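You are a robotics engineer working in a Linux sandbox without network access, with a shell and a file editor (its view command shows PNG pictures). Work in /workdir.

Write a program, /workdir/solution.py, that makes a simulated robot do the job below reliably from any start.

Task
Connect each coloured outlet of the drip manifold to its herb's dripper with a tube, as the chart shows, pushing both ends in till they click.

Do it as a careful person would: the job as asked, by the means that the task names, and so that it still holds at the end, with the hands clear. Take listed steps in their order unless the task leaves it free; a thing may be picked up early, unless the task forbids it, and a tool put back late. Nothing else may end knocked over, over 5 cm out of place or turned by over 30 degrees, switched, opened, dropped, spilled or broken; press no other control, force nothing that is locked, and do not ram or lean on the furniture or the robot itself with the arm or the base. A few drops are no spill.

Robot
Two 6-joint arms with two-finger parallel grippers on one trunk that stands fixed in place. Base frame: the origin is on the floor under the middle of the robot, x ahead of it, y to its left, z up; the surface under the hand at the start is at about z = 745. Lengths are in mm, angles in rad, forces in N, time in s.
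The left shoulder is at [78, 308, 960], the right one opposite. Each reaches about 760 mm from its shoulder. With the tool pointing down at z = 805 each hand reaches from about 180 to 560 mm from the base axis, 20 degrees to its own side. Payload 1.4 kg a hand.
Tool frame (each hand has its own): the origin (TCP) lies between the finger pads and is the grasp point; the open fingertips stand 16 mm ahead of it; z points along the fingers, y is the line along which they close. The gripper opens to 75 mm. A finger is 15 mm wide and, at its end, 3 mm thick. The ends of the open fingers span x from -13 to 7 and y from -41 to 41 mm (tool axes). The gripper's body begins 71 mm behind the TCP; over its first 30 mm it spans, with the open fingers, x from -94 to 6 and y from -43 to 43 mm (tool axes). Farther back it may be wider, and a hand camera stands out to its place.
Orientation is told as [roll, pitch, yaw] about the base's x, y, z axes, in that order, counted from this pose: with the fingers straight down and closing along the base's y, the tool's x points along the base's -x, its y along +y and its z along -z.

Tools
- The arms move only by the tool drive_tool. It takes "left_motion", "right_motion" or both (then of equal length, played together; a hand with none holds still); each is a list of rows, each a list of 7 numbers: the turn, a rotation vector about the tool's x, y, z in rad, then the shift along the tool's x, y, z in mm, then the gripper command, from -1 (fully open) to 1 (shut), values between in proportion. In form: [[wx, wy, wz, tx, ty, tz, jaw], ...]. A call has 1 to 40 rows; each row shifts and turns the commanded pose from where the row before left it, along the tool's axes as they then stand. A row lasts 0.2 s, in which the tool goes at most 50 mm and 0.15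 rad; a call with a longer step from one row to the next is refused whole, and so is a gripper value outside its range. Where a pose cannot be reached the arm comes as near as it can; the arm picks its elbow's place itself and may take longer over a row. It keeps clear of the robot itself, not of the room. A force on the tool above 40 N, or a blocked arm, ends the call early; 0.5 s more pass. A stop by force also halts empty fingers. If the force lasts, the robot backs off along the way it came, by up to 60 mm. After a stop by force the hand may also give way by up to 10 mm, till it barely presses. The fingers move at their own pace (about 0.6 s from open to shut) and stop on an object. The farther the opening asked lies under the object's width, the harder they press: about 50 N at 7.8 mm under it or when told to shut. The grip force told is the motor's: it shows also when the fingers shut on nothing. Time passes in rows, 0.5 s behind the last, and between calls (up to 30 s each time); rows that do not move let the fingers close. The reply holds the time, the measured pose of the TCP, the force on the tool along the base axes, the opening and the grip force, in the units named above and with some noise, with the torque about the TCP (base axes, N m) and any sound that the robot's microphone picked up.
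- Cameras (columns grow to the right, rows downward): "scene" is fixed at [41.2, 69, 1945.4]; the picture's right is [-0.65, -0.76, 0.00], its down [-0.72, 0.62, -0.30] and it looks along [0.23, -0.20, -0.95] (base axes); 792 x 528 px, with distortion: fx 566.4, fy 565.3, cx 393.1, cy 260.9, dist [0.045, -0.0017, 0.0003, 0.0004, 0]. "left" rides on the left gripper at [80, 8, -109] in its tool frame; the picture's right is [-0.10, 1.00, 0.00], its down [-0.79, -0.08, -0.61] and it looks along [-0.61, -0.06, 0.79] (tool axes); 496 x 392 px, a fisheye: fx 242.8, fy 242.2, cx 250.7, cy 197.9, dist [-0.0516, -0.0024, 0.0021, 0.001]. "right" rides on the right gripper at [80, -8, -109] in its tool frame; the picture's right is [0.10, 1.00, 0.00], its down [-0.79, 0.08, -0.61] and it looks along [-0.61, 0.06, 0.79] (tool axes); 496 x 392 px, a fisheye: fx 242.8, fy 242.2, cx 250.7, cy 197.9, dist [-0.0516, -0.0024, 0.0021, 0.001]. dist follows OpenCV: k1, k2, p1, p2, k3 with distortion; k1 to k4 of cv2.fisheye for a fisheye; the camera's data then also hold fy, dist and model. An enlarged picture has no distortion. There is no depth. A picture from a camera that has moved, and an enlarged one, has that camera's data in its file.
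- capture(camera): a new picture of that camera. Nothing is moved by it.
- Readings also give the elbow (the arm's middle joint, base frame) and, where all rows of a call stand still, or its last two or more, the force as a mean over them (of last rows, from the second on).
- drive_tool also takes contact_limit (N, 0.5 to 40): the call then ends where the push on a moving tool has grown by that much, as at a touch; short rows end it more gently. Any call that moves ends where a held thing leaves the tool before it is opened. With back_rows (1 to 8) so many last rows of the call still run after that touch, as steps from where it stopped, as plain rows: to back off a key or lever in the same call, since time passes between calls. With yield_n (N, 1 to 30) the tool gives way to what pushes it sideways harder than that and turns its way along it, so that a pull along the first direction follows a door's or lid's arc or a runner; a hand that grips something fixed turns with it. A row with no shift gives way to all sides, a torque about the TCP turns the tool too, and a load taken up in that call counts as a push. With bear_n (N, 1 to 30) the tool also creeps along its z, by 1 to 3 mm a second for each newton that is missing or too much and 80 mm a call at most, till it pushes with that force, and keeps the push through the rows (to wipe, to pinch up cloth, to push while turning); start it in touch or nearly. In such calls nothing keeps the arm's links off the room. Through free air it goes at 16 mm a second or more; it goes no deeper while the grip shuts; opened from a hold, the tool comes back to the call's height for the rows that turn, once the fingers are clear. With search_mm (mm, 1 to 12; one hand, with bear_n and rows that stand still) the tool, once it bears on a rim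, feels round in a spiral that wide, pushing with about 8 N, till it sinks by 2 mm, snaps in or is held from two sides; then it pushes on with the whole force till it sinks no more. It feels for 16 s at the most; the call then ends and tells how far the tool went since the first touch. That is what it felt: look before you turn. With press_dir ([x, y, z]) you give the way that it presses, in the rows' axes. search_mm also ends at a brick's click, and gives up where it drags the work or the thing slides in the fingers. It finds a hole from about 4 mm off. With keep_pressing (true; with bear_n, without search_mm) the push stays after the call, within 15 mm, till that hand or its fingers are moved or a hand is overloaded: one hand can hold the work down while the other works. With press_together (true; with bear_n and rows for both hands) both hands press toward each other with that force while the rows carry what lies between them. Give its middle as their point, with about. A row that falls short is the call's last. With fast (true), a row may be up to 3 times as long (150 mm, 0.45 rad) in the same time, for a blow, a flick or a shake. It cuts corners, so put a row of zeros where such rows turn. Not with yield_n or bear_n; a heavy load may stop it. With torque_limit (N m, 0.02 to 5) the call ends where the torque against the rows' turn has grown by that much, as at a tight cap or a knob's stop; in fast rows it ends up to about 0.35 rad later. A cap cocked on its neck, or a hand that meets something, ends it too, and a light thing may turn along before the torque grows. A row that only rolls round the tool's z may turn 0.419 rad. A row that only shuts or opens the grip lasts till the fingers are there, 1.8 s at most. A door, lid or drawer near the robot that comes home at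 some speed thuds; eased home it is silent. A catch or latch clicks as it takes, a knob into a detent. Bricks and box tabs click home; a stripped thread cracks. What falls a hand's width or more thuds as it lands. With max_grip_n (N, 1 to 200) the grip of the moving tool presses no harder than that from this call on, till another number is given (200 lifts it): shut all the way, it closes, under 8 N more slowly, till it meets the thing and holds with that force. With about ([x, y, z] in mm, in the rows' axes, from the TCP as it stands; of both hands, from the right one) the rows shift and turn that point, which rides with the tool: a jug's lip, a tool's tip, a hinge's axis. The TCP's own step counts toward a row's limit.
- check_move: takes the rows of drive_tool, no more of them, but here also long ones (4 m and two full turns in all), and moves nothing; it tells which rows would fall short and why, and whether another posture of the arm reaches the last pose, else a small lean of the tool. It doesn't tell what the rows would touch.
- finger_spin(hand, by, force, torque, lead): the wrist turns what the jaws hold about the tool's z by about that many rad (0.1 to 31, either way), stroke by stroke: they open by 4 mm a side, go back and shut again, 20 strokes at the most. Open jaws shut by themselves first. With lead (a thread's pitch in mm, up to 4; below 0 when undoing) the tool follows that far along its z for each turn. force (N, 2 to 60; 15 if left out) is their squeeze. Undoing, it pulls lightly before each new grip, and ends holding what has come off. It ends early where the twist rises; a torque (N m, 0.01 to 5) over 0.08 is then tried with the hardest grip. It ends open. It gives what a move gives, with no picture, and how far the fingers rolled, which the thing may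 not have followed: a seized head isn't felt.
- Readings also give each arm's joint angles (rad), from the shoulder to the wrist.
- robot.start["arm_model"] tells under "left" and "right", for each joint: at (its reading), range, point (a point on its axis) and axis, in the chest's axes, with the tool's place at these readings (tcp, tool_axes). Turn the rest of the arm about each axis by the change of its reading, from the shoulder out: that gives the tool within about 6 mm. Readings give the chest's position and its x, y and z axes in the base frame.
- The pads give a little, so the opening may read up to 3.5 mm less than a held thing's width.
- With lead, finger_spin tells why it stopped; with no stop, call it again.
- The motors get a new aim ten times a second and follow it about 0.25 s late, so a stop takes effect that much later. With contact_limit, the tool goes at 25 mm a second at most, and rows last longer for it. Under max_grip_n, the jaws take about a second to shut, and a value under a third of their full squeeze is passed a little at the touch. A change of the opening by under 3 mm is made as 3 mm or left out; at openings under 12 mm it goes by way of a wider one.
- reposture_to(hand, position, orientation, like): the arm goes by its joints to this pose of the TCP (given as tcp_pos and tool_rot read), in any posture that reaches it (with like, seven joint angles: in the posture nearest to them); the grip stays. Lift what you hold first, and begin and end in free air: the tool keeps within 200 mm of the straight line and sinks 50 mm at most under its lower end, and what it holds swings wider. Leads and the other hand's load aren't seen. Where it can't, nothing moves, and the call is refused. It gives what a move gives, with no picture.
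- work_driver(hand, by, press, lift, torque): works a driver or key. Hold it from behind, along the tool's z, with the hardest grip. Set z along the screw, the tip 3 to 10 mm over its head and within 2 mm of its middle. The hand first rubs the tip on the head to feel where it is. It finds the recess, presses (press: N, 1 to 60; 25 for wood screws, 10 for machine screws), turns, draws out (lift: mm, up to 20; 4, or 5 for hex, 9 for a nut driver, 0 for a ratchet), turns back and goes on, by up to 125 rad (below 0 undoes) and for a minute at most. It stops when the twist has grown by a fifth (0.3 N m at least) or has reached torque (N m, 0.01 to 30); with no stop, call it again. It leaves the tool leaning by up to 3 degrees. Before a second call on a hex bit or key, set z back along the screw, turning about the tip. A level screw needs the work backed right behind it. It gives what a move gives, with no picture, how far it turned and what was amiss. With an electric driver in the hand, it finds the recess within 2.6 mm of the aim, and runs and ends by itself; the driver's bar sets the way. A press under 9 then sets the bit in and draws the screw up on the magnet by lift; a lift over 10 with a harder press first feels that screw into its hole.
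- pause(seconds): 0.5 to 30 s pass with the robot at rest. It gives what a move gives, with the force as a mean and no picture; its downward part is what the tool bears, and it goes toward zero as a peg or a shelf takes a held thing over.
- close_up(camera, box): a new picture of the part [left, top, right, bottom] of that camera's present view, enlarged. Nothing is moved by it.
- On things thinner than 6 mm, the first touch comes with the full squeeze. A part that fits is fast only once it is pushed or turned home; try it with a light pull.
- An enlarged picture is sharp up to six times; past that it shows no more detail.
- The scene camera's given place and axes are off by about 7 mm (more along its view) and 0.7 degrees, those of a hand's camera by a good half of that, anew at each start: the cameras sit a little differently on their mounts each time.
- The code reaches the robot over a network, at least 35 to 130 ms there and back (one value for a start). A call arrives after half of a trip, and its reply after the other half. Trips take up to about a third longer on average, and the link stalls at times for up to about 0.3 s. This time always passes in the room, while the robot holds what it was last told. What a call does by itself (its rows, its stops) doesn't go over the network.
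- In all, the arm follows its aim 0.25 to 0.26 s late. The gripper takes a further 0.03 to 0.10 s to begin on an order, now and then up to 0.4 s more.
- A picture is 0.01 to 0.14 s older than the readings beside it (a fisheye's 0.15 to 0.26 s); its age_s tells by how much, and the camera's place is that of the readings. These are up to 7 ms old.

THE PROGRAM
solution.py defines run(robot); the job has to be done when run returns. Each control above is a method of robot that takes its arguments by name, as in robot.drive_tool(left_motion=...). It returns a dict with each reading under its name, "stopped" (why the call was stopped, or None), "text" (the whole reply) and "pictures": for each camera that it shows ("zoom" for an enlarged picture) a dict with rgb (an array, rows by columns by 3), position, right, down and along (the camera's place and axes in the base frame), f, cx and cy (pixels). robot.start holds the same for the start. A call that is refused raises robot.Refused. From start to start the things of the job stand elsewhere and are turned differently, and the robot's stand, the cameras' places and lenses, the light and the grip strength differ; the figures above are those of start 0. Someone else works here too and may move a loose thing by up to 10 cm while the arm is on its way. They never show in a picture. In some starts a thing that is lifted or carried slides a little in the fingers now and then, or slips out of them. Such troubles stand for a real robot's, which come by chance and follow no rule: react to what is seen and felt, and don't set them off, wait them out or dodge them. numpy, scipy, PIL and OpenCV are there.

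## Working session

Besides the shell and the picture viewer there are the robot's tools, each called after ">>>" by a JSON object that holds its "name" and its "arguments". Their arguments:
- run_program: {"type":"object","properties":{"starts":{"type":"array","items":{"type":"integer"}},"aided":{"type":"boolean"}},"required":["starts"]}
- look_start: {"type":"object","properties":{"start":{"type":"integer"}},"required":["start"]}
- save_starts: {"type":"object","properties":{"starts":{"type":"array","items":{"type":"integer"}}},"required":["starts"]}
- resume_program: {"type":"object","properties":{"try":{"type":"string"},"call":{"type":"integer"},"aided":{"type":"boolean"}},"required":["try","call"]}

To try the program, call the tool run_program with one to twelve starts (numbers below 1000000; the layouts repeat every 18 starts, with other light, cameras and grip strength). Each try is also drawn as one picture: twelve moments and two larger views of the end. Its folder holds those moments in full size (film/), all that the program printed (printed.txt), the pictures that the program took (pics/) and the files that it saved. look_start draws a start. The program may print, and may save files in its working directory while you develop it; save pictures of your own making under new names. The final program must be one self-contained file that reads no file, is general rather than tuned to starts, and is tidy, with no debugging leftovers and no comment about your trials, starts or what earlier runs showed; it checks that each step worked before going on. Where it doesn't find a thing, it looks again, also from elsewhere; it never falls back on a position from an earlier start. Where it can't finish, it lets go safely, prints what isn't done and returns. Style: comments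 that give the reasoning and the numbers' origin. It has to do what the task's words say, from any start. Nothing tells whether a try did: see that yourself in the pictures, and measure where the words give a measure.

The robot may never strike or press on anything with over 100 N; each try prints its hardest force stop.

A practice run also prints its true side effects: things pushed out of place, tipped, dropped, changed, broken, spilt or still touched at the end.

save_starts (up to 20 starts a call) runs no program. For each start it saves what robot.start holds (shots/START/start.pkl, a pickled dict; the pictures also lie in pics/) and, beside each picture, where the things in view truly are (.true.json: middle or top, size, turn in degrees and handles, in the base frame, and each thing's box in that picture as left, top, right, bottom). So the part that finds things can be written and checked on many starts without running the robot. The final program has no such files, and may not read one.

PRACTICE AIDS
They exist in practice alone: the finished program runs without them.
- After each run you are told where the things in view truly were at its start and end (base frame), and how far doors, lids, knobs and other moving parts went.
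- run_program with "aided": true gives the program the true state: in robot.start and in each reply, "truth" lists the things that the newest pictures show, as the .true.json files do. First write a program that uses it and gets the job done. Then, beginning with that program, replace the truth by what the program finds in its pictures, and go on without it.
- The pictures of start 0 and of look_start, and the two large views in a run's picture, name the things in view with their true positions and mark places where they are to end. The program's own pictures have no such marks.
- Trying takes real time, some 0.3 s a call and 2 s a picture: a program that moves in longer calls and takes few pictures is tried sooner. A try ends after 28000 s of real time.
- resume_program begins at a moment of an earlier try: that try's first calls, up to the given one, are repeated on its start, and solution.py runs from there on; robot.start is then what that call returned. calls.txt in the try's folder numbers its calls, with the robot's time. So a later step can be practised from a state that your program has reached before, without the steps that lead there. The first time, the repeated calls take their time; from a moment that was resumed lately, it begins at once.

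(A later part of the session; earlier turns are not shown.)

```bash
cd /workdir; cat src/h_plan.py
```

```text
# ---------------------------------------------------------------- choosing grasps

GRASP_SLANT = 72 * DEG      # with less, the palm meets the table or the tube's arch
PUSH_SLANT = 29 * DEG       # with less, the palm kinks the tube; with more, the push bends the soft wrist
MOST_SLANT = 42 * DEG
PUSHES = (15., 22., 29., 35.)      # the tightest fit takes about 25 N, friction some more; the arm stops at 40 N
HELD_WIDTH = 13.
TUBE_SPAN = 320.            # between the faces of a loose tube's connectors
# A tube that is plugged in at one end arches over and comes down about this far away, its free connector leaning
# so far from the vertical (outlet, dripper).
SPAN, LANDING_TILT = (250., 228.), (56 * DEG, 42 * DEG)
FRONT = -92.                # the table's edge lies 110 mm or more before the manifold
AZIMUTHS = np.arange(-180, 180, 5) * DEG

Grasp = namedtuple('Grasp', 'R opening back')           # back: how far behind the connector's face the pads close
Stand = namedtuple('Stand', 'socket yaw azimuth')       # azimuth: where the tube leads from the hand


def cheapest(options, *stages):
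    """Of options (cost, choice), the one that costs least with each stage's cost added. Later stages are the dearer
    ones to reckon and are skipped where an option has lost already."""
    best = (np.inf, None)
    for cost, choice in sorted(options, key=lambda option: option[0]):
        for stage in stages:
            cost += stage(choice) if cost < best[0] else 0
        if cost < best[0]:
            best = cost, choice
    return best


def grasp_pose(connector, grasp):
    """The tool pose of this grasp, as low as the table lets the fingertips get."""
    pose = Pose(connector([0, 0, -grasp.back]) - grasp.R @ PINCH, grasp.R)
    return raised(pose, max(0., TABLE - pose(hand_shape(grasp.opening)[0])[:, 2].min()))


def shallowness(connector, grasp):
    """How far the table keeps the middle of the pads above the connector's axis."""
    return grasp_pose(connector, grasp)(PINCH)[2] - connector([0, 0, -grasp.back])[2]


def cheapest_grasp(room, arm, connector, options):
    """Options are (cost, (roll, twist, slant, opening, back)). The hand may be rolled about the connector's axis,
    and twisted about its own: closing turns the connector into line."""
    @functools.lru_cache
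    def build(option):
        roll, twist, slant, opening, back = option
        R = rot(connector.z * roll) @ tool_axes(azimuth_of(-connector.z), slant - tilt_of(connector)) @ rot(UP * twist)
        return Grasp(R, opening, back), grasp_pose(connector, Grasp(R, opening, back))

    def in_view(option):      # the base plate must not hide the connector, nor must it be seen end-on
        sight = np.linspace(build(option)[1](arm.mount.t), connector(TIP), 24)
        return tightness(body_distance(sight).min(), 3, 15) + 2 * tightness(angle_between(sight[1] - sight[0], connector.z), 0.4, 0.8)

    cost, option = cheapest(options, lambda o: 0 if arm.margin(build(o)[1]) > 0 else np.inf,
                            lambda o: 3 * tightness(-shallowness(connector, build(o)[0]), -10, -3), in_view,
                            lambda o: room.cost(arm, build(o)[1], o[3]),
                            lambda o: 0.3 * room.posture_cost(arm, arm.joints_for(raised(build(o)[1], 45))))
    return cost, option and build(option)[0]


def awkwardness(tilt, roll, twist, opening):
    """A roll lifts one finger off a connector that lies flat; a twisted hand needs a wider opening."""
    return (roll * np.sin(tilt) ** 3 / (22 * DEG)) ** 2 + (roll / (80 * DEG)) ** 2 + (twist / (20 * DEG)) ** 2 \
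        + (0.3 + abs(twist) / (15 * DEG)) * (opening < 30)


def best_grasp(room, arm, connector, coarse=False):
    """The least cost at which this arm can take the connector for plugging, and the grasp for that."""
    tilt = tilt_of(connector)
    rolls = np.arange(-60, 61, 30 if coarse else 15) * DEG
    twists = [0.] if coarse else np.array([0, -14, 14, -28, 28]) * DEG
    slants = [s for s in np.arange(28, 93, 8) * DEG if -30 * DEG < s - tilt < 40 * DEG]
    back = lambda twist: OVERHANG - abs(twist) / (14 * DEG)      # turned into line, it ends up farther out
    options = [(awkwardness(tilt, roll, twist, opening) + ((slant - GRASP_SLANT) / (25 * DEG)) ** 2,
                (roll, twist, slant, opening, back(twist)))
               for roll, twist, slant, opening in itertools.product(rolls, twists, slants, (34., 23.))]
    best = cheapest_grasp(room, arm, connector, [option for option in options if option[0] < 4])
    return best if best[0] < 4.5 else (np.inf, None)


def any_grasp(room, arm, connector):
    """Like best_grasp, but just for moving the connector to a better place: at any slant, either way round, and if
    need be by the tube behind it."""
    tilt = tilt_of(connector)
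    options = [(awkwardness(tilt, roll, twist, opening) + (lean / (40 * DEG)) ** 2 + about / 6 + (back > BODY_LENGTH),
                (roll, twist + about, tilt + lean, opening, back))
               for roll, twist, about, lean, opening, back in itertools.product(
                   np.arange(-45, 46, 15) * DEG, np.array([0, -20, 20, -35, 35]) * DEG, (0, np.pi),
                   np.arange(-72, 49, 12) * DEG, (34., 23.), (13., 48.)) if abs(lean) < 50 * DEG]
    return cheapest_grasp(room, arm, connector, [option for option in options if option[0] < 6])


def holds_well(held, slack=0.):
    """Once pivoted, the face has to clear the fingertips (10 mm) while the pads hold more than the tapered tail."""
    overhang = overhang_of(held) + offset_of(held) * np.sin(slant_of(held) - PUSH_SLANT)
    return 12.5 - 0.5 * slack < overhang < 20.5 + slack and -4 - slack < offset_of(held) < 5 + slack


# ---------------------------------------------------------------- choosing how to stand at a socket

def plug_pose(top, yaw, held, height=-SPIGOT_LENGTH):
    """The tool pose that holds the connector upright with its tip this high over a socket's top."""
    R = tool_axes(yaw, slant_of(held))
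    R = turn_onto(R @ held.z, -UP) @ R
    return Pose(top + UP * height - R @ held(TIP), R)


def pushing_cost(room, arm, socket, pose, force, at):
    """The cost of a pose at a socket. The command leads it by the joints' give and has to be allowed as well, and so
    has the pose from which the hand comes down. A stretched arm is soft and rubs hard in its joints."""
    cost = room.cost(arm, pose, 26., socket)
    if cost < np.inf:
        q = arm.joints_for(pose)
        cost += 0.5 * room.posture_cost(arm, q + arm.bracing(q, force, at))
        cost += 0.3 * room.posture_cost(arm, arm.joints_for(raised(pose, 26)))
        cost += (max(norm((pose.t - arm.kin.base)[:2]) - 480, 0) / 70) ** 2
    return cost


def best_plugging(room, arm, stands, slant=None):
    """Of stands (cost, stand), the one in which a connector is best pushed home: cost, stand and slant.

    Unless the slant is given, it is still to be set by pivoting, which ends some degrees off.
    """
    def push(choice, off=0.):
        stand, held = choice[0], held_as(choice[1] + off)
        pose = plug_pose(room.calibration.rig()(SOCKETS[stand.socket]), stand.yaw, held)
        return pushing_cost(room, arm, stand.socket, pose, -UP * PUSHES[-2], held(TIP))

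    slants = PUSH_SLANT + np.array([0, 6, -8, -16, -25, -35]) * DEG if slant is None else [slant]
    offs = [lambda choice, off=off: 0.2 * min(push(choice, off * DEG), 3.) for off in (7, -7) if slant is None]
    own = lambda s: (max(s - PUSH_SLANT, 0) / (12 * DEG)) ** 2 + (min(s - PUSH_SLANT, 0) / (20 * DEG)) ** 2 * (slant is None)
    cost, choice = cheapest([(cost + own(s), (stand, s)) for cost, stand in stands for s in slants], push, *offs)
    return cost, *(choice or (None, None))


def best_pivoting(room, arm, stands, slant, wanted):
    """Of stands (cost, stand), the one in which a connector is best pivoted to the wanted slant: cost, stand and
    the hand's lean. The spigot should start about 40 degrees off the vertical at most, or it may jam."""
    def pivot(choice, ahead, height):
        (socket, yaw, _), R = choice[0], tool_axes(choice[0].yaw, choice[1])
        pose = Pose(room.calibration.rig()(SOCKETS[socket]) + way * ahead * heading(yaw) + height * UP - R @ PINCH, R)
        return 0.7 * pushing_cost(room, arm, socket, pose, -7 * way * heading(yaw), PINCH)

    way = np.sign(slant - wanted)
    liked = float(np.clip(slant - 40 * DEG, wanted, 45 * DEG)) if way > 0 else wanted
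    options = [(cost + (change / (10 * DEG)) ** 2, (stand, liked + change))
               for cost, stand in stands for change in np.array([0, 6, -6, 12, -12]) * DEG]
    # The pads begin the swing 32 mm beside the socket's middle and end it 9 mm beside it.
    cost, choice = cheapest(options, lambda choice: pivot(choice, 9, 21), lambda choice: pivot(choice, 32, 15))
    return cost, *(choice or (None, None))


def tube_needed(room, first, socket, yaw):
    """How much tube it takes from the plug at first to a hand at the socket; from 265 mm on it is taut.

    The tube leaves the fingers about 70 mm from the socket on the palm's side, and bends with a radius of about 18 mm.
    """
    back = room.calibration.rig().R @ (SOCKETS[first] - SOCKETS[socket])
    ahead, aside = back @ heading(yaw) - 70, abs(back @ heading(yaw + np.pi / 2)) - 18
    return 30 + np.hypot(np.hypot(ahead, aside), back[2]) + 18 * np.arctan2(max(aside, 0), ahead)


def tethered_stands(room, first, socket):
    """Stands for the free end of a tube that is plugged in at first. The tube leaves the hand on the palm's side;
    with the palm turned from the plug, it has to go round the hand."""
    back = azimuth_of(room.calibration.rig().R @ (SOCKETS[first] - SOCKETS[socket]))
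    return [((turn / (100 * DEG)) ** 4 + 0.2 * (turn / (80 * DEG)) ** 2
             + 2 * tightness(-tube_needed(room, first, socket, back + turn), -262, -205), Stand(socket, back + turn, back))
            for turn in np.arange(-140, 141, 10) * DEG]


def tethered_stations(room, first):
    """Stands for pivoting such a free end at any free socket. In a light grip, the tube should neither be bent
    sharply nor drag over an arch."""
    stations = []
    for socket in room.free_sockets():
        line = np.linspace(SOCKETS[first], SOCKETS[socket], 10)
        cost = 2.5 * tightness(norm(line[-1] - line[0]), 60, 125) + 0.7 * (chord_distance(line, room.joined).min() < 12)
        stations += [(cost + own + 0.5 * ((stand.yaw - stand.azimuth) / (60 * DEG)) ** 2, stand)
                     for own, stand in tethered_stands(room, first, socket)[::2]]
    return stations


def finishing_cost(room, arm, first, second):
    """What it costs this arm to pivot the free end of the tube at first and to plug it in at second."""
    cost = best_plugging(room, arm, tethered_stands(room, first, second))[0]
    return cost + best_pivoting(room, arm, tethered_stations(room, first), GRASP_SLANT, PUSH_SLANT)[0] if cost < np.inf else cost


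# ---------------------------------------------------------------- choosing where a tube comes to lie

def flat_at(point, azimuth):
    """A connector lying on the table with its tube toward the azimuth."""
    return placed([point[0], point[1], TABLE + BODY_RADIUS], -heading(azimuth))


def landing(room, socket, azimuth):
    """How the free connector comes to rest when the tube is laid from this socket toward the azimuth."""
    tilt = LANDING_TILT[socket >= COUNT]
    axis = np.sin(tilt) * heading(azimuth) - np.cos(tilt) * UP
    face = room.calibration.rig()(SOCKETS[socket]) + SPAN[socket >= COUNT] * heading(azimuth)
    return placed([face[0], face[1], TABLE + resting_height(axis)], axis)


def is_clear(room, connector, by=0.):
    points = room.calibration.rig().inverse()(connector([TIP, TAIL / 2, TAIL * 1.4]))
    return rig_distance(points, room.filled).min() > by


def lands_freely(room, connector):
    """On bare table, between its edge and the planter's back."""
    return FRONT < room.calibration.rig().inverse()(connector(TIP))[0] < 228 and is_clear(room, connector, 8)


def landing_costs(room, arms, first, second):
    """For each of the azimuths in which the free end may lie: what it costs to take it there and to plug it in."""
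    finishing = {arm: finishing_cost(room, arm, first, second) for arm in arms}
    least, costs = min(finishing.values()), np.full(len(AZIMUTHS), np.inf)
    for i, azimuth in enumerate(AZIMUTHS):
        free_end = landing(room, first, azimuth)
        if least < np.inf and lands_freely(room, free_end):
            costs[i] = cheapest([(cost, arm) for arm, cost in finishing.items()],
                                lambda arm: best_grasp(room, arm, free_end, coarse=True)[0])[0]
    return np.minimum(costs, least + 7)      # from elsewhere it can be moved, with some risk


def laying_costs(room, socket):
    """For each of the azimuths: the cost of setting a hanging end down that way and drawing the tube to the socket.

    That line should lead away from the arches, or the hand drags one along, and end on bare table.
    """
    costs = []
    for azimuth in AZIMUTHS:
        line = SOCKETS[socket] + np.outer(np.arange(0, 301, 30), room.calibration.rig().R.T @ heading(azimuth))
        clear = chord_distance(line, room.joined)
        costs.append((max(min(clear[0], 75) + 15 - clear[1:].min(), 0) / 15) ** 2 + (max(FRONT - line[-1, 0], 0) / 25) ** 2
                     + 1.5 * (rig_distance(line[-1:] * [1, 1, 0] + 20 * UP, ())[0] < 0) + 3 * (line[-1, 0] > 250))
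    return np.array(costs)


def with_laying_reach(room, arm, stands):
    """The stands with what it costs this arm to reach out till the hanging end, 120 mm from the hand, is set down."""
    def cost(socket, yaw, azimuth):
        out = (room.calibration.rig()(SOCKETS[socket]) + 290 * heading(azimuth) - 120 * heading(yaw) - arm.kin.base)[:2]
        return 3 * tightness(-norm(out), -660, -530) + 2 * tightness(-abs(wrap(yaw - azimuth_of(out))), -150 * DEG, -105 * DEG)
    return [(own + cost(*stand), stand) for own, stand in stands if cost(*stand) < np.inf]


def trailing_stands(socket, costs_at):
    """For each yaw, the stand with the best azimuth for a loose tube; costs_at(turns) gives each azimuth's cost."""
    stands = []
    for yaw in AZIMUTHS[::2]:
        turns = wrap(yaw - AZIMUTHS)
        costs = costs_at(turns) + (turns / (50 * DEG)) ** 2 + np.where(np.abs(turns) > 66 * DEG, np.inf, 0)
        stands.append((float(costs.min()), Stand(socket, yaw, AZIMUTHS[costs.argmin()])))
    return stands


def loose_stations(room, arm):
    """Stands for pivoting a loose tube's connector at any free socket."""
    stations = []
    for socket in room.free_sockets():
        laying = laying_costs(room, socket)
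        stations += [option for option in trailing_stands(socket, lambda turns: laying)[::2] if option[0] < 4]
    return with_laying_reach(room, arm, stations)


def starting_stands(room, socket, landings):
    """Stands for a tube's first end, each behind the cost of what follows from it (landings, by azimuth)."""
    def costs_at(turns):
        # The tube's stiffness draws the free end about a third of the way to the hand's yaw, give or take 6 degrees.
        misses = wrap(AZIMUTHS - (AZIMUTHS + 0.35 * turns)[:, None]) / (6 * DEG + 0.05 * np.abs(turns)[:, None])
        shares = np.exp(-0.5 * misses ** 2)
        return laying + shares @ np.minimum(landings, 1e3) / shares.sum(1)

    laying = laying_costs(room, socket)
    return [option for option in trailing_stands(socket, costs_at) if option[0] < 100]


def starting_cost(room, arm, stands):
    """What it costs this arm to pivot a loose tube's connector, to plug it in one of these stands, and all the rest."""
    return best_plugging(room, arm, with_laying_reach(room, arm, stands))[0] \
        + best_pivoting(room, arm, loose_stations(room, arm), GRASP_SLANT, PUSH_SLANT)[0]


def leaving_slant(held):
    """The slant with which the tube leaves the hand: where the connector's is small, the palm turns it aside."""
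    slant = slant_of(held)
    return slant if slant < -25 * DEG else max(slant, 55 * DEG)


def release_pose(bed, held, turn, lean):
    """The tool pose that holds the connector just over the bed, with the tube leading the same way."""
    R = tool_axes(azimuth_of(-bed.z) + turn + np.pi * (leaving_slant(held) < 0), lean)
    lowest = min((R @ held(TIP))[2], (R @ held(TAIL))[2], (R @ held.t)[2] - BODY_RADIUS, (R @ PINCH)[2] - 10)
    return Pose([*(bed.t - R @ held.t)[:2], TABLE + 4 - lowest], R)


def best_release(room, arm, held, beds, *stages):
    """Of beds (cost, connector pose), the one in which the held connector is best let go, and the tool pose for it."""
    options = [(cost + (turn / (30 * DEG)) ** 2 + ((abs(slant_of(held) - lean) - tilt_of(bed)) / (50 * DEG)) ** 2,
                (bed, release_pose(bed, held, turn, lean)))
               for (cost, bed), turn, lean in itertools.product(beds, np.array([0, -25, 25, -50, 50]) * DEG,
                                                                np.array([-25, -10, 10, 30]) * DEG)]
    return cheapest(options, lambda choice: room.cost(arm, choice[1], 30.), *stages)[1] or (None, None)


def best_bed(room, arm, arms, held, others):
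    """Where to put down a loose tube so that one of its ends can be taken well: the bed of the held end and the
    tool pose to let go in."""
    rig, beds, near_ends = room.calibration.rig(), [], {}
    for x, y, side, azimuth in itertools.product((-50, 0, 50), (320, 370, 420), (-1, 1), np.arange(-80, 81, 20) * DEG):
        near = flat_at(rig([x, side * y, 0]), azimuth)
        far = flat_at(near.t + TUBE_SPAN * heading(azimuth), azimuth + np.pi)
        tube = rig.inverse()(np.linspace(near.t, far.t, 11))
        cost = (azimuth / (60 * DEG)) ** 2 + sum(norm(c.t - near.t) < 45 for c in others) \
            + tightness(rig_distance(tube, room.filled).min(), -30, 20) + max(0., np.abs(tube[:, 1]).max() - 480) / 50
        for bed, doubt in ((near, 0), (far, 1)):      # the end that hangs comes down less surely
            beds.append((cost + doubt + norm(bed.t - arm.pose.t) / 400, bed))
            near_ends[bed] = near
    taking = functools.lru_cache(lambda near: min(best_grasp(room, other, near, coarse=True)[0] for other in arms))
    return best_release(room, arm, held, [bed for bed in beds if bed[0] < 8], lambda choice: taking(near_ends[choice[0]]))
```

```bash
cd /workdir; cat src/i_steps.py src/j_plug.py
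```

```text
# ---------------------------------------------------------------- travelling, looking and taking

CLEAR_HEIGHT = TABLE + 250      # over the arches of plugged tubes


class Handling:
    """Travelling, looking, and taking and putting down connectors."""

    def __init__(self, robot):
        self.robot, self.arms = robot, [Arm(robot, hand) for hand in HANDS]
        self.room, self.working = None, None
        self.loose = []          # connectors of loose tubes, as last seen
        self.held = None         # the connector in the working hand, in tool axes
        self.attempt = None      # the tool pose that is to be avoided for a while if the present step fails

    @property
    def rig(self):
        return self.room.calibration.rig()

    def note_failure(self):
        self.room.failures += [self.attempt] if self.attempt else []
        self.attempt = None

    def above(self, arm, pose, height):
        """The pose lifted to about this height. As far as the arm needs it, the fingers tip outward, and failing that
        the pose stays lower or comes nearer."""
        q, out = arm.joints_for(pose), unit((pose(WRIST) - arm.kin.base) * [1, 1, 0])
        least = 0.06 if q is None else np.clip(arm.kin.margin(q) - 0.01, 0.02, 0.06)
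        options = itertools.product(np.arange(0, 73, 6) * DEG, range(0, 181, 30), (0, 30, 60, 100, -30))
        for tip, lower, nearer in sorted(options, key=lambda o: o[0] / (65 * DEG) + o[1] / 30 + abs(o[2]) / 28):
            high = Pose([*(pose.t - nearer * out)[:2], max(height - lower, pose.t[2])], rot(cross(out, UP) * tip) @ pose.R)
            if arm.margin(high) > least and self.room.posture_cost(arm, arm.joints_for(high)) < 1.5:
                return high
        return pose

    def lift(self, arm, by):
        arm.move(self.above(arm, arm.pose, arm.pose.t[2] + by), speed=15, free=False)

    def travel(self, arm, goal, height=CLEAR_HEIGHT):
        """Up, over and down to the goal. The other arm is parked first."""
        if self.working not in (None, arm):
            self.park(self.working)
        self.working = arm
        near = norm((goal.t - arm.pose.t)[:2]) < 60 and norm(rotvec(goal.R.T @ arm.pose.R)) < 0.8
        arm.move(*([] if near else [self.above(arm, arm.pose, height), self.above(arm, goal, height)]), goal)

    def park(self, arm):
        arm.move(self.above(arm, arm.pose, CLEAR_HEIGHT), Pose(*arm.kin.pose(PARKED)))
        self.working = None

    def look_at(self, target, yaw, distance=260., arm=None):
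        """A picture of this place from near this yaw, with the calibration refreshed by it, and the arm that took it."""
        likeliest = arm or self.arms[int(target[1] < 0)]
        poses = []
        for turn, lean, more in itertools.product(np.arange(-100, 101, 20) * DEG, np.arange(-20, 41, 10) * DEG, (0, 50)):
            R = tool_axes(yaw + turn, lean)      # the target shows beside the fingers
            poses.append(((turn / (60 * DEG)) ** 2 + ((lean + 10 * DEG) / (35 * DEG)) ** 2 + more / 100,
                          Pose(target - R @ (likeliest.mount.t + (distance + more) * unit([-0.2, 0, 1])), R)))
        for arm in sorted(self.arms, key=lambda other: other is not likeliest):
            in_view = lambda pose: 3 * (body_distance(np.linspace(pose(arm.mount.t), target, 24)).min() < 5)
            pose = cheapest(poses, lambda pose: self.room.cost(arm, pose, 75., spare=12), in_view)[1]
            if pose:
                arm.jaw = JAW_OPEN
                self.travel(arm, pose)
                view = arm.look()
                r = arm.sight_rig(view)
                note('zone', view, rig=r)  #dbg
                return arm, view
        raise Trouble('there is no pose to look from')

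    def connectors_in(self, arm, view, wanted):
        """The connectors in this picture that are not plugged in; wanted tests a rough position beforehand."""
        plugs, fits = [placed(self.rig(SOCKETS[i]), -UP) for i in self.room.filled], []
        for spot in teal_spots(view):
            at_spot = lambda c: norm(view.project(middle_of(c)) - spot) < 7 * view.pixels_per_mm(c.t)
            if any(map(at_spot, plugs + distinct(view, fits))):
                continue
            connector, merit = connector_on_table(view, spot)
            if wanted(connector.t) and merit > 0.15:
                zoom = arm.look_closely(middle_of(connector), 45)
                new = [(c, merit) for c, merit in fits_in(zoom, arm.hides()) if merit > 0.45 and zoom.shows(c([TIP, TAIL])).all()]
                fits += [(lowered(view, c) if is_clear(self.room, c) else c, merit) for c, merit in new]
                note('zoom', zoom, conns=distinct(zoom, new))  #dbg
        return distinct(view, fits, plugs)

    def see_resting(self, arm, connector):
        """A close look at a connector that should still be about where it was."""
        view = arm.look_closely(connector([TIP, TAIL]), 22)
        change = lambda c: norm(c.t - connector.t) / 100 + angle_between(c.z, connector.z) / 3
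        found, merit = max(fits_in(view, arm.hides(), [connector]), key=lambda fit: fit[1] - change(fit[0]))
        note('rest', view, conn=found, tool=arm.pose, w=arm.width); print(f'  rest q {merit:.2f} tilt {tilt_of(found) / DEG:.0f} az {azimuth_of(found.z) / DEG:.0f}', self.rig.inverse()(found([0, 0, -10])), self.robot.near(found.t))  #dbg
        is_plug = any(norm(found.t - self.rig(SOCKETS[i])) < 12 and tilt_of(found) < 25 * DEG for i in self.room.filled)
        if merit < 0.3 or norm(found.t - connector.t) > 45 or is_plug:
            raise Trouble('the connector is not where it was seen')
        return found

    def see_held(self, arm, guesses, top=None):
        """Looks how the connector sits in the hand. Returns the picture, which also shows a socket's top if given."""
        if arm.width < 9:
            raise Trouble('the connector is not in the hand')
        points = (arm.pose @ guesses[0])([TIP, TAIL])
        view = arm.look_closely(points if top is None else np.vstack([points, top, top - UP * 14]), 9)
        # A socket's hole looks just like the tip, so the tip counts only while it is seen well beside that.
        with_tip = top is None or angle_between(points[0] - view.position, top - view.position) > 3.5 * DEG
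        held, quality = fit_held(view, arm.pose, guesses, arm.hides(), with_tip)
        c = arm.pose @ held; print(f'  held slant {slant_of(held) / DEG:.1f} lat {held.z[1] / DEG:.1f} face', held.t, f'over {overhang_of(held):.1f} q {quality:.2f} tilt {tilt_of(c) / DEG:.1f} w {arm.width}', self.robot.near(c.t))  #dbg
        if top is None or quality < 0.3: note('held', view, conn=c, tool=arm.pose, w=arm.width)  #dbg
        if quality < 0.25 and top is None:
            raise Trouble('the connector cannot be seen in the hand')
        self.held = held if quality > 0.3 else guesses[0]      # at a socket, another tube may cover it
        return view

    def reach_for(self, arm, connector, grasp):
        """Brings the open fingers down around a connector. The hand may nudge the tube on the way, so it looks again.

        A connector that lies flat is only held well if the fingertips press on the table.
        """
        lead = np.zeros(3)
        for lift in (12, 5, 5):
            pose = grasp_pose(connector, grasp)
            arm.settle(raised(pose, lift), 1.5)
            down = Pose(pose.t + lead - UP, pose.R)
            arm.move(down, down, speed=8, free=False, force=-UP * 3. * (shallowness(connector, grasp) > 0.1), at=PINCH)
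            lead += 0.7 * np.clip(pose(PINCH) - arm.pose(PINCH), -4, 4) * [1, 1, 0]
            connector = self.see_resting(arm, connector)
            miss = grasp_pose(connector, grasp)(PINCH) - arm.pose(PINCH)
            print(f'  miss {miss @ connector.z:.1f}', miss @ pose.R, arm.force)  #dbg
            if abs(miss @ connector.z) < 2 + 6 * (grasp.back > BODY_LENGTH) and norm(miss) < 4.5 + grasp.back / 16:
                break
        if norm(miss) > 8 + grasp.back / 16:
            raise Trouble('the hand does not get down to the connector')
        return connector

    def take(self, arm, connector, for_plugging=True, is_meant=None):
        """Picks up a connector that was seen a moment ago; unless it is for plugging, any hold will do.

        is_meant tests, from close by, that it is the right one.
        """
        grasp = None
        for height in (60., 22.):
            grasp = (best_grasp if for_plugging else any_grasp)(self.room, arm, connector)[1] or grasp
            if grasp is None:
                raise Trouble('the connector cannot be reached')
            h = Pose(0 * UP, grasp.R).inverse() @ connector; print(f'  grasp slant {slant_of(h) / DEG:.0f} twist {h.z[1] / DEG:.0f} roll {grasp.R[2, 1] / DEG:.0f} lean {lean_of(grasp.R) / DEG:.0f} open {grasp.opening:.0f} back {grasp.back:.0f}')  #dbg
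            self.attempt, arm.jaw = grasp_pose(connector, grasp), jaw_for(grasp.opening)
            self.travel(arm, self.above(arm, self.attempt, self.attempt.t[2] + height))
            connector = self.see_resting(arm, connector)
            if is_meant and not is_meant(connector):
                self.loose.append(connector)
                raise Trouble('this connector belongs to another tube')
        for _ in range(3):
            connector = self.reach_for(arm, connector, grasp)
            seen = arm.pose.inverse() @ connector
            guesses = [held_as(slant_of(seen) + off * DEG, overhang_of(seen)) for off in (0, 10, -10)]
            arm.grip(JAW_SHUT, max_grip_n=200 if grasp.back < BODY_LENGTH else 25)
            self.held = guesses[0]
            if for_plugging and abs(arm.width - HELD_WIDTH) < 2:      # else a tube lies between pad and connector
                self.see_held(arm, guesses)
            fitting = abs(arm.width - HELD_WIDTH) < 2 and (holds_well(self.held) or not for_plugging)
            if fitting or (grasp.back > BODY_LENGTH and 1.5 < arm.width < 7):
                self.attempt = None
                return self.lift(arm, 35)
            say('  REGRASP', arm.width, self.robot.n)  #dbg
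            self.held = None
            arm.grip(jaw_for(grasp.opening))
            connector = self.see_resting(arm, connector)
        raise Trouble('the fingers get no good hold')

    def let_go(self, arm):
        self.held = None
        arm.grip(jaw_for(26))
        self.lift(arm, 60)

    def lower_toward(self, arm, goal, azimuth, reach):
        """Carries a loose tube to the goal so that it trails from there toward the azimuth.

        The hanging end is set down up to reach mm away, a bit too far, and drawn in: that leaves the tube straight.
        The tube has to leave the hand well off the vertical meanwhile, or it may flop to any side.
        """
        slant, leaving = abs(slant_of(self.held)) / DEG, -held_as(leaving_slant(self.held)).z
        R = goal.R @ rot(EY * max(0., lean_of(goal.R) - max(leaving_slant(self.held) - 55 * DEG, 0)))
        # So far the hanging end is out and down from the hand; a part of the tube lies between the fingers.
        hangs_out, hangs_down = np.interp(slant, [30, 75], [100, 150]), np.interp(slant, [20, 75], [210, 250])
        options = []
        for out in np.arange(reach, 100, -20):
            most = np.arccos(np.clip((FRONT - self.rig.inverse()(goal.t)[0]) / out, -1, 1))      # to stay over the table
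            spot = np.array([*(goal.t + out * heading(np.clip(wrap(azimuth), -most, most)))[:2], TABLE + hangs_down - 40])
            far = Pose(spot, R)
            for _ in range(3):
                far = self.above(arm, Pose(spot - hangs_out * unit(far.R @ leaving * [1, 1, 0]), R), spot[2] + 60)
            launch = far.R @ leaving * [1, 1, 0]
            miss = norm((far.t + hangs_out * unit(launch) - spot)[:2])
            cost = (reach - out) / 60 + miss / 25 + 2 * (norm(launch) < 0.4)
            options.append((cost, far))
            if cost < (reach - out) / 60 + 0.2:
                break
        far = cheapest(options, lambda pose: 0.1 * self.room.posture_cost(arm, arm.joints_for(pose)))[1] \
            or self.above(arm, Pose(goal.t, R), TABLE + hangs_down)
        way = self.rig.inverse()(np.linspace(arm.pose.t, far.t, 12))
        height = TABLE + hangs_down + (230 if chord_distance(way, self.room.joined).min() < 110 else 90)
        say(f'  lower out {out:.0f} height {height - TABLE:.0f} far', self.rig.inverse()(far.t), f'launch {norm(launch):.2f} {azimuth_of(launch) / DEG:.0f}')  #dbg
        arm.move(self.above(arm, arm.pose, height), self.above(arm, far, height), speed=30)
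        arm.move(far, speed=15)
        self.robot.pause(seconds=1.)      # the tube stops swinging
        self.robot.hanging(arm)  #dbg
        halfway = Pose(goal.t + 0.4 * (far.t - goal.t) * [1, 1, 0], R)
        arm.move(self.above(arm, halfway, goal.t[2] + 65), raised(goal, 15), goal, speed=20)

    def swing(self, arm, first, goal):
        """Carries the free end of a tube that is plugged in at first to the goal, over the arches.

        The higher the hand goes, the nearer it has to stay to the plug, or the tube would pull on that.
        """
        anchor = self.rig(SOCKETS[first] + UP * BODY_LENGTH)

        def aloft(pose, within, height):
            out = (pose.t - anchor) * [1, 1, 0]
            nearer = Pose(pose.t - unit(out) * max(0., norm(out) - within), pose.R)
            return self.above(arm, nearer if arm.margin(nearer) > 0.02 else pose, anchor[2] + height)

        way = self.rig.inverse()(np.linspace(arm.pose.t, goal.t, 12))
        within, height = (115, 170) if chord_distance(way, self.room.joined).min() < 30 else (150, 120)
        arm.move(aloft(arm.pose, 185, 85), aloft(arm.pose, within, height), aloft(goal, within, height),
                 aloft(goal, 185, 85), goal, speed=25)


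# ---------------------------------------------------------------- plugging

# Turning a connector takes a push of about 0.4 times the grip, and up to 3 N more against the tube. At a push as
# high as the grip it slides out instead, so the grip must not be too light.
LIGHT_GRIP, FIRST_PUSH, MOST_PUSH = 10, 3., 10.5
WATCH = False  #dbg


class Plugging(Handling):
    """Pivoting a held connector, pushing it home, and pulling one out again."""

    def __init__(self, robot):
        super().__init__(robot)
        self.stand = None      # where the held connector has been carried

    def see_both(self, arm, socket, top, guesses=None):
        """Looks at the held connector and the socket in one picture, so that the camera's errors cancel. Returns
        the socket's top."""
        view = self.see_held(arm, guesses or [self.held], top)
        guess, best = Pose(self.rig.t + top - self.rig(SOCKETS[socket]), self.rig.R), (0.35, top)
        for doubt in (1.5, 4.):
            reaches = np.array([1.7 * doubt, doubt, 1.2, 0.8, 0.5]) * view.pixels_per_mm(top)
            rig, quality, _ = fit_edges([view], rig_outline([socket], arm.hides()), guess, top,
< truncated lines 252-254 >
...> 0.65:
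                break
        quality, top = best; note('both', view, conn=arm.pose @ self.held, rig=Pose(self.rig.t + top - self.rig(SOCKETS[socket]), self.rig.R), tool=arm.pose, w=arm.width); print(f'     socket q {quality:.2f}', top - self.rig(SOCKETS[socket]), 'tip', tool_axes(azimuth_of(-arm.pose.R[:, 0])).T @ ((arm.pose @ self.held)(TIP) - top) * [-1, 1, -1])  #dbg
        return best[1]

    def find_top(self, arm, socket):
        """The top of the socket that the hand has come to: first by the whole rig, then from close by."""
        view = arm.look()
        rig = arm.sight_rig(view) or self.rig
        note('rig', view, rig=rig)  #dbg
        return self.see_both(arm, socket, rig(SOCKETS[socket]))

    def carry(self, arm, stand, goal, first):
        """Brings the held connector to the goal at a socket; first is where the tube's other end is plugged, if so.

        An arch may have sagged over the socket, so a plugged tube's end comes in from the far side and sweeps it back.
        """
        was, self.stand, self.attempt = self.stand, stand, goal
        say(f'  carry {stand.socket} yaw {wrap(stand.yaw) / DEG:.0f} az {wrap(stand.azimuth) / DEG:.0f} lean {lean_of(goal.R) / DEG:.0f} n={self.robot.n}', '' if first is None else f'need {tube_needed(self.room, first, *stand[:2]):.0f}')  #dbg
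        if was and was.socket == stand.socket and np.all(np.abs(wrap(np.subtract(was, stand)[1:])) < [25 * DEG, 8 * DEG]):
            arm.move(goal, speed=15)
        elif first is None:
            self.lower_toward(arm, goal, stand.azimuth, 300)
        else:
            spare = np.clip(255 - tube_needed(self.room, first, stand.socket, stand.yaw), 0, 45)
            sides = [goal] + [Pose(goal.t + spare * heading(a) + 10 * UP, goal.R) for a in np.arange(0, 360, 45) * DEG]
            clear = chord_distance(self.rig.inverse()([pose.t for pose in sides]), self.room.joined)
            costs = np.maximum(110 - clear, 0) / 25 + [norm(pose.t - goal.t) / 150 for pose in sides]
            self.swing(arm, first, cheapest(zip(costs, sides), lambda pose: self.room.cost(arm, pose, HELD_WIDTH))[1] or goal)
            arm.move(goal, speed=15)
        self.robot.film()  #dbg

    # ------------------------------------------------------------ setting the connector upright

    def pivot(self, arm, top, lean, wanted, depth):
        """Turns the connector between the pads toward the wanted slant. Returns the socket's top and the last push.

        With a light grip, the spigot's tip is held against the socket's side, at least depth mm under its top, while
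        the hand swings over it. The pads' friction is unknown, so the push grows by what each step has fallen short.
        """
        held, way = self.held, np.sign(slant_of(self.held) - wanted)
        ahead, R = way * heading(self.stand.yaw), tool_axes(self.stand.yaw, lean)
        hinge, lever = held([0, 0, -overhang_of(held)]), overhang_of(held) + SPIGOT_LENGTH
        rest = top + ahead * (SOCKET_SIZES[self.stand.socket][0] + 1.5)

        def at_tilt(tilt):      # while the connector leans, its face leaves room for the tip to lie deeper
            deep = depth + np.interp(tilt / DEG, [-10, 35], [0, 3])
            return rest - deep * UP + lever * (np.sin(tilt) * ahead + np.cos(tilt) * UP)

        tilt, last = way * (slant_of(held) - lean), max(way * (wanted - lean) - 4 * DEG, -18 * DEG)      # it springs back
        start = Pose(at_tilt(tilt) + 4 * ahead - R @ hinge, R)
        arm.move(raised(start, 14), speed=15)
        arm.settle(start, 1.8, speed=8)
        arm.grip(JAW_SHUT, max_grip_n=LIGHT_GRIP)
        push, drift = FIRST_PUSH, np.zeros(3)
        for _ in range(12):
            aim = at_tilt(max(tilt - 14 * DEG, last))
            aim[2] = (aim + at_tilt(tilt))[2] / 2      # a hand that rose ahead of the turn would lift the tip over the rim
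            arm.move(Pose(aim - drift - R @ hinge, R), speed=6, force=-push * ahead, at=hinge)
            short = (arm.pose(hinge) - aim) @ ahead
            tilt = np.arcsin(np.clip((arm.pose(hinge) - rest) @ ahead / lever, -1, 1))
            drift = np.clip(drift + 0.6 * (arm.pose(hinge) - at_tilt(tilt)), -5, 5)
            print(f'  pivot push {push:.1f} short {short:.1f} tilt {tilt / DEG:.0f}/{last / DEG:.0f} off', (arm.pose(hinge) - at_tilt(tilt)) @ tool_axes(self.stand.yaw) * [-1, 1, -1], f'give {arm.give(ahead, hinge):.1f}', self.robot.grip)  #dbg
            if WATCH: self.watch(arm, top)  #dbg
            if tilt < last + 3 * DEG or push >= MOST_PUSH:      # a harder push only shifts the connector in the pads
                break
            push = float(np.clip(push + short / arm.give(ahead, hinge), 0, MOST_PUSH))
        arm.grip(JAW_SHUT, max_grip_n=200)
        arm.move(Pose(arm.pose.t + 3 * ahead, R), Pose(arm.pose.t + 3 * ahead + 14 * UP, R), speed=10, free=False)
        turned = [held_as(lean + way * (tilt + more * DEG)) for more in (4, 18)]
        turned = [Pose(hinge + overhang_of(held) * guess.z, guess.R) for guess in turned]
        return self.see_both(arm, self.stand.socket, top, turned + [held] if push > 1.5 else [held] + turned), push

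    def straighten(self, arm, stations, first, wanted, suits):
        """Takes the connector to the best of these stations and pivots it there till its slant suits."""
        _, stand, lean = best_pivoting(self.room, arm, stations, slant_of(self.held), wanted)
        if stand is None:
            raise Trouble('there is no socket to pivot the connector at')
        R, way = tool_axes(stand.yaw, lean), np.sign(slant_of(self.held) - wanted)
        beside = self.rig(SOCKETS[stand.socket]) + 18 * way * heading(stand.yaw) + 14 * UP
        self.carry(arm, stand, Pose(beside - R @ self.held(TIP), R), first)
        top, depth = self.find_top(arm, stand.socket), 5.5
        for done in range(3):
            before = slant_of(self.held)
            top, push = self.pivot(arm, top, lean, wanted, depth)
            if suits(slant_of(self.held), 2 + 1.5 * done):
                return
            unmoved = abs(slant_of(self.held) - before) < 5 * DEG
            depth += 1.5 * (unmoved and push < 2)      # the tip has passed over the socket
            lean = best_pivoting(self.room, arm, [(0, stand)], slant_of(self.held), wanted)[2]
            if lean is None or not holds_well(self.held, 3.5) or (unmoved and push >= MOST_PUSH):
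                break
        raise Trouble('the connector does not turn in the fingers')

    # ------------------------------------------------------------ pushing it home

    def touch(self, arm, point):
        """Sets the tip down at this point, and only then lets it push lightly: in free air, the push's lead would
        take it aside."""
        arm.settle(plug_pose(point, self.stand.yaw, self.held, 3.), 1., speed=10)
        down = plug_pose(point, self.stand.yaw, self.held, -4.)
        arm.move(down, down, down, speed=4, force=-UP * 6., at=self.held(TIP))

    def top_at_level(self, arm, top, level):
        """The socket's top by a new picture, given its height, or None if the picture does not bear that out.

        A picture tells little along its line of sight; here the height tells that.
        """
        before, seen = self.held, self.see_both(arm, self.stand.socket, top)
        ray = unit(top - self.room.calibration.camera(arm, arm.q).t)
        own_ray = arm.pose.R.T @ ray
        self.held = Pose(self.held.t - own_ray * ((self.held(TIP) - before(TIP)) @ own_ray), self.held.R)
        tip = (arm.pose @ self.held)(TIP)
        found = seen + ray * (level + (tip - arm.pose(before(TIP)))[2] - seen[2]) / ray[2]
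        print('  touch: top-tip', (found - tip) @ tool_axes(self.stand.yaw) * [-1, 1, -1], 'moved', found - top, self.robot.near(tip))  #dbg
        return found if norm(found - tip) < 11 and norm(found - top) < 9 else None

    def enter(self, arm, top, clicks):
        """Sets the spigot into the hole, where it sinks by 4 mm before the seal holds it back.

        The tip first touches the flat top beside the hole. That gives the height to tell the sinking by.
        """
        tip, level, yaw = self.held(TIP), None, self.stand.yaw
        sunk = lambda: level - arm.pose(tip)[2]
        for turn in range(8):
            beside = level is None
            self.touch(arm, top + beside * 6 * heading(yaw + (-1) ** turn * np.pi / 2))
            level = arm.pose(tip)[2] if beside else max(level, arm.pose(tip)[2] - 0.5)
            for stirred in (False, True):
                print(f'  entry drop {sunk():.1f}', self.robot.near(arm.pose(tip)))  #dbg
                if arm.clicks > clicks or 2.5 < sunk() < 7:
                    return
                found = self.top_at_level(arm, top, level + arm.pose.R[2] @ (self.held(TIP) - tip))
                top = top if found is None else found
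                miss = (top - (arm.pose @ self.held)(TIP)) * [1, 1, 0]
                if found is None or beside or norm(miss) > 3.5:
                    break
                if stirred and sunk() > 1.3 and norm(miss) < 2:
                    return
                if not stirred:      # friction holds the tip on the hole's edge unless the push leans toward the hole
                    leans = azimuth_of(miss) + np.array([0, 60, 120, 180, 240, 300, 0]) * DEG
                    arm.stir(plug_pose(top, yaw, self.held, -2.), [2.5 * heading(a) - 4 * UP for a in leans] + [-6 * UP], tip)
            arm.move(raised(arm.pose, 15 if found is None else 5), speed=10, free=False)
            if found is None or sunk() > 7 or (beside and abs(miss @ heading(yaw + np.pi / 2)) < 3):
                top, level = self.see_both(arm, self.stand.socket, top), None
            self.check_hold()
        raise Trouble('the spigot does not find the hole')

    def check_hold(self):
        """The hand's lean was chosen for the connector's slant, so that must not have changed."""
        if not holds_well(self.held, 3.5) or abs(slant_of(self.held) - lean_of(self.attempt.R)) > 10 * DEG:
            raise Trouble('the connector has moved in the fingers')

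    def plug(self, arm):
        """From a little above the socket to the click; then the hand lets go and backs off."""
        top, clicks = self.find_top(arm, self.stand.socket), arm.clicks
        self.check_hold()
        arm.move(plug_pose(top, self.stand.yaw, self.held, 7.), speed=15)
        top = self.see_both(arm, self.stand.socket, top)
        self.check_hold()
        self.enter(arm, top, clicks)
        entered, tip = arm.pose, self.held(TIP)
        try:
            for force in PUSHES:
                if arm.clicks == clicks:
                    arm.move(plug_pose(arm.pose(tip), self.stand.yaw, self.held, 0.), speed=10, force=-UP * force, at=tip)
                    print('  press', force, arm.force, self.robot.near(arm.pose.t))  #dbg
        finally:
            if arm.clicks > clicks:
                self.room.filled.add(self.stand.socket)
            # Before the fingers open, the push is taken off; the connector has gone in by 6 mm at most.
            arm.move(raised(entered, max(arm.pose.t[2] - entered.t[2], -6)), speed=12, force=-UP * 1., at=tip)
        if arm.clicks == clicks:
            raise Trouble('the connector does not click')
        self.see_both(arm, self.stand.socket, top); say(f'  plugged {self.stand.socket} n={self.robot.n} t={self.robot.t}')  #dbg
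        self.room.failures, self.attempt = [], None
        self.let_go(arm)

    def install(self, arm, stands, first=None):
        """Sets the held connector upright and plugs it in one of these stands. As long as it sits well in the hand,
        a failure is met with another station or yaw."""
        stations = loose_stations(self.room, arm) if first is None else tethered_stations(self.room, first)
        stands = with_laying_reach(self.room, arm, stands) if first is None else stands
        self.stand = None
        for tries_left in range(4)[::-1]:
            try:
                least, stand, wanted = best_plugging(self.room, arm, stands)
                if stand is None:
                    raise Trouble('the socket cannot be reached')

                def suits(slant, leeway):      # each pivot kinks the tube a little and shifts the connector in the pads
                    leeway += 3 * (abs(slant - wanted) < 8 * DEG)
                    return slant < MOST_SLANT and best_plugging(self.room, arm, stands, slant)[0] < least + leeway

                if not suits(slant_of(self.held), 2):
                    self.straighten(arm, [(cost + 0.4, station) for cost, station in stations]
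                                    + [(0 if first is None else 0.5, stand)], first, wanted, suits)
                staying = [(cost + 0.3 * (stand != self.stand), stand) for cost, stand in stands]
                stand = best_plugging(self.room, arm, staying, slant_of(self.held))[1]
                self.carry(arm, stand, plug_pose(self.rig(SOCKETS[stand.socket]), stand.yaw, self.held, 16.), first)
                return self.plug(arm)
            except Trouble as trouble:
                say('  AGAIN', trouble, self.robot.n); self.robot.film()  #dbg
                if not tries_left or not self.attempt or self.stand.socket in self.room.filled or arm.width < 9:
                    raise
            self.note_failure()
            arm.grip(JAW_SHUT, max_grip_n=200)
            self.lift(arm, 35)
            self.see_held(arm, [self.held])
            if not holds_well(self.held, 3.5):
                raise Trouble('the connector has slid in the fingers')

    def unplug(self, arm, stand, slant):
        """Pulls the connector out of a socket, with a pull that grows till it comes."""
        held, arm.jaw = held_as(slant), jaw_for(40)
        self.attempt = plug_pose(self.rig(SOCKETS[stand.socket]), stand.yaw, held)
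        self.travel(arm, raised(self.attempt, 50))
        pose = plug_pose((arm.sight_rig(arm.look()) or self.rig)(SOCKETS[stand.socket]), stand.yaw, held)
        arm.settle(pose, 1.5, speed=10)
        arm.grip(JAW_SHUT, max_grip_n=200)
        self.see_held(arm, [held])
        if not holds_well(self.held, 2.):
            raise Trouble('the fingers get no good hold')
        pose, pops = arm.pose, arm.pops
        try:
            for force in (8., *PUSHES):
                if arm.pops == pops and arm.pose.t[2] < pose.t[2] + 0.3 * force + 8:
                    arm.move(raised(pose, 4), speed=10, force=UP * force, at=self.held(TIP))
        finally:
            if arm.pops > pops or arm.pose.t[2] > pose.t[2] + 18:
                self.room.filled.discard(stand.socket)
            arm.pops = pops      # this one was meant
        if stand.socket in self.room.filled:
            arm.move(pose, speed=10, free=False)
            self.let_go(arm)
            raise Trouble('the connector does not come out')
        arm.move(raised(pose, 35), speed=15, free=False)
        self.see_held(arm, [self.held])
```

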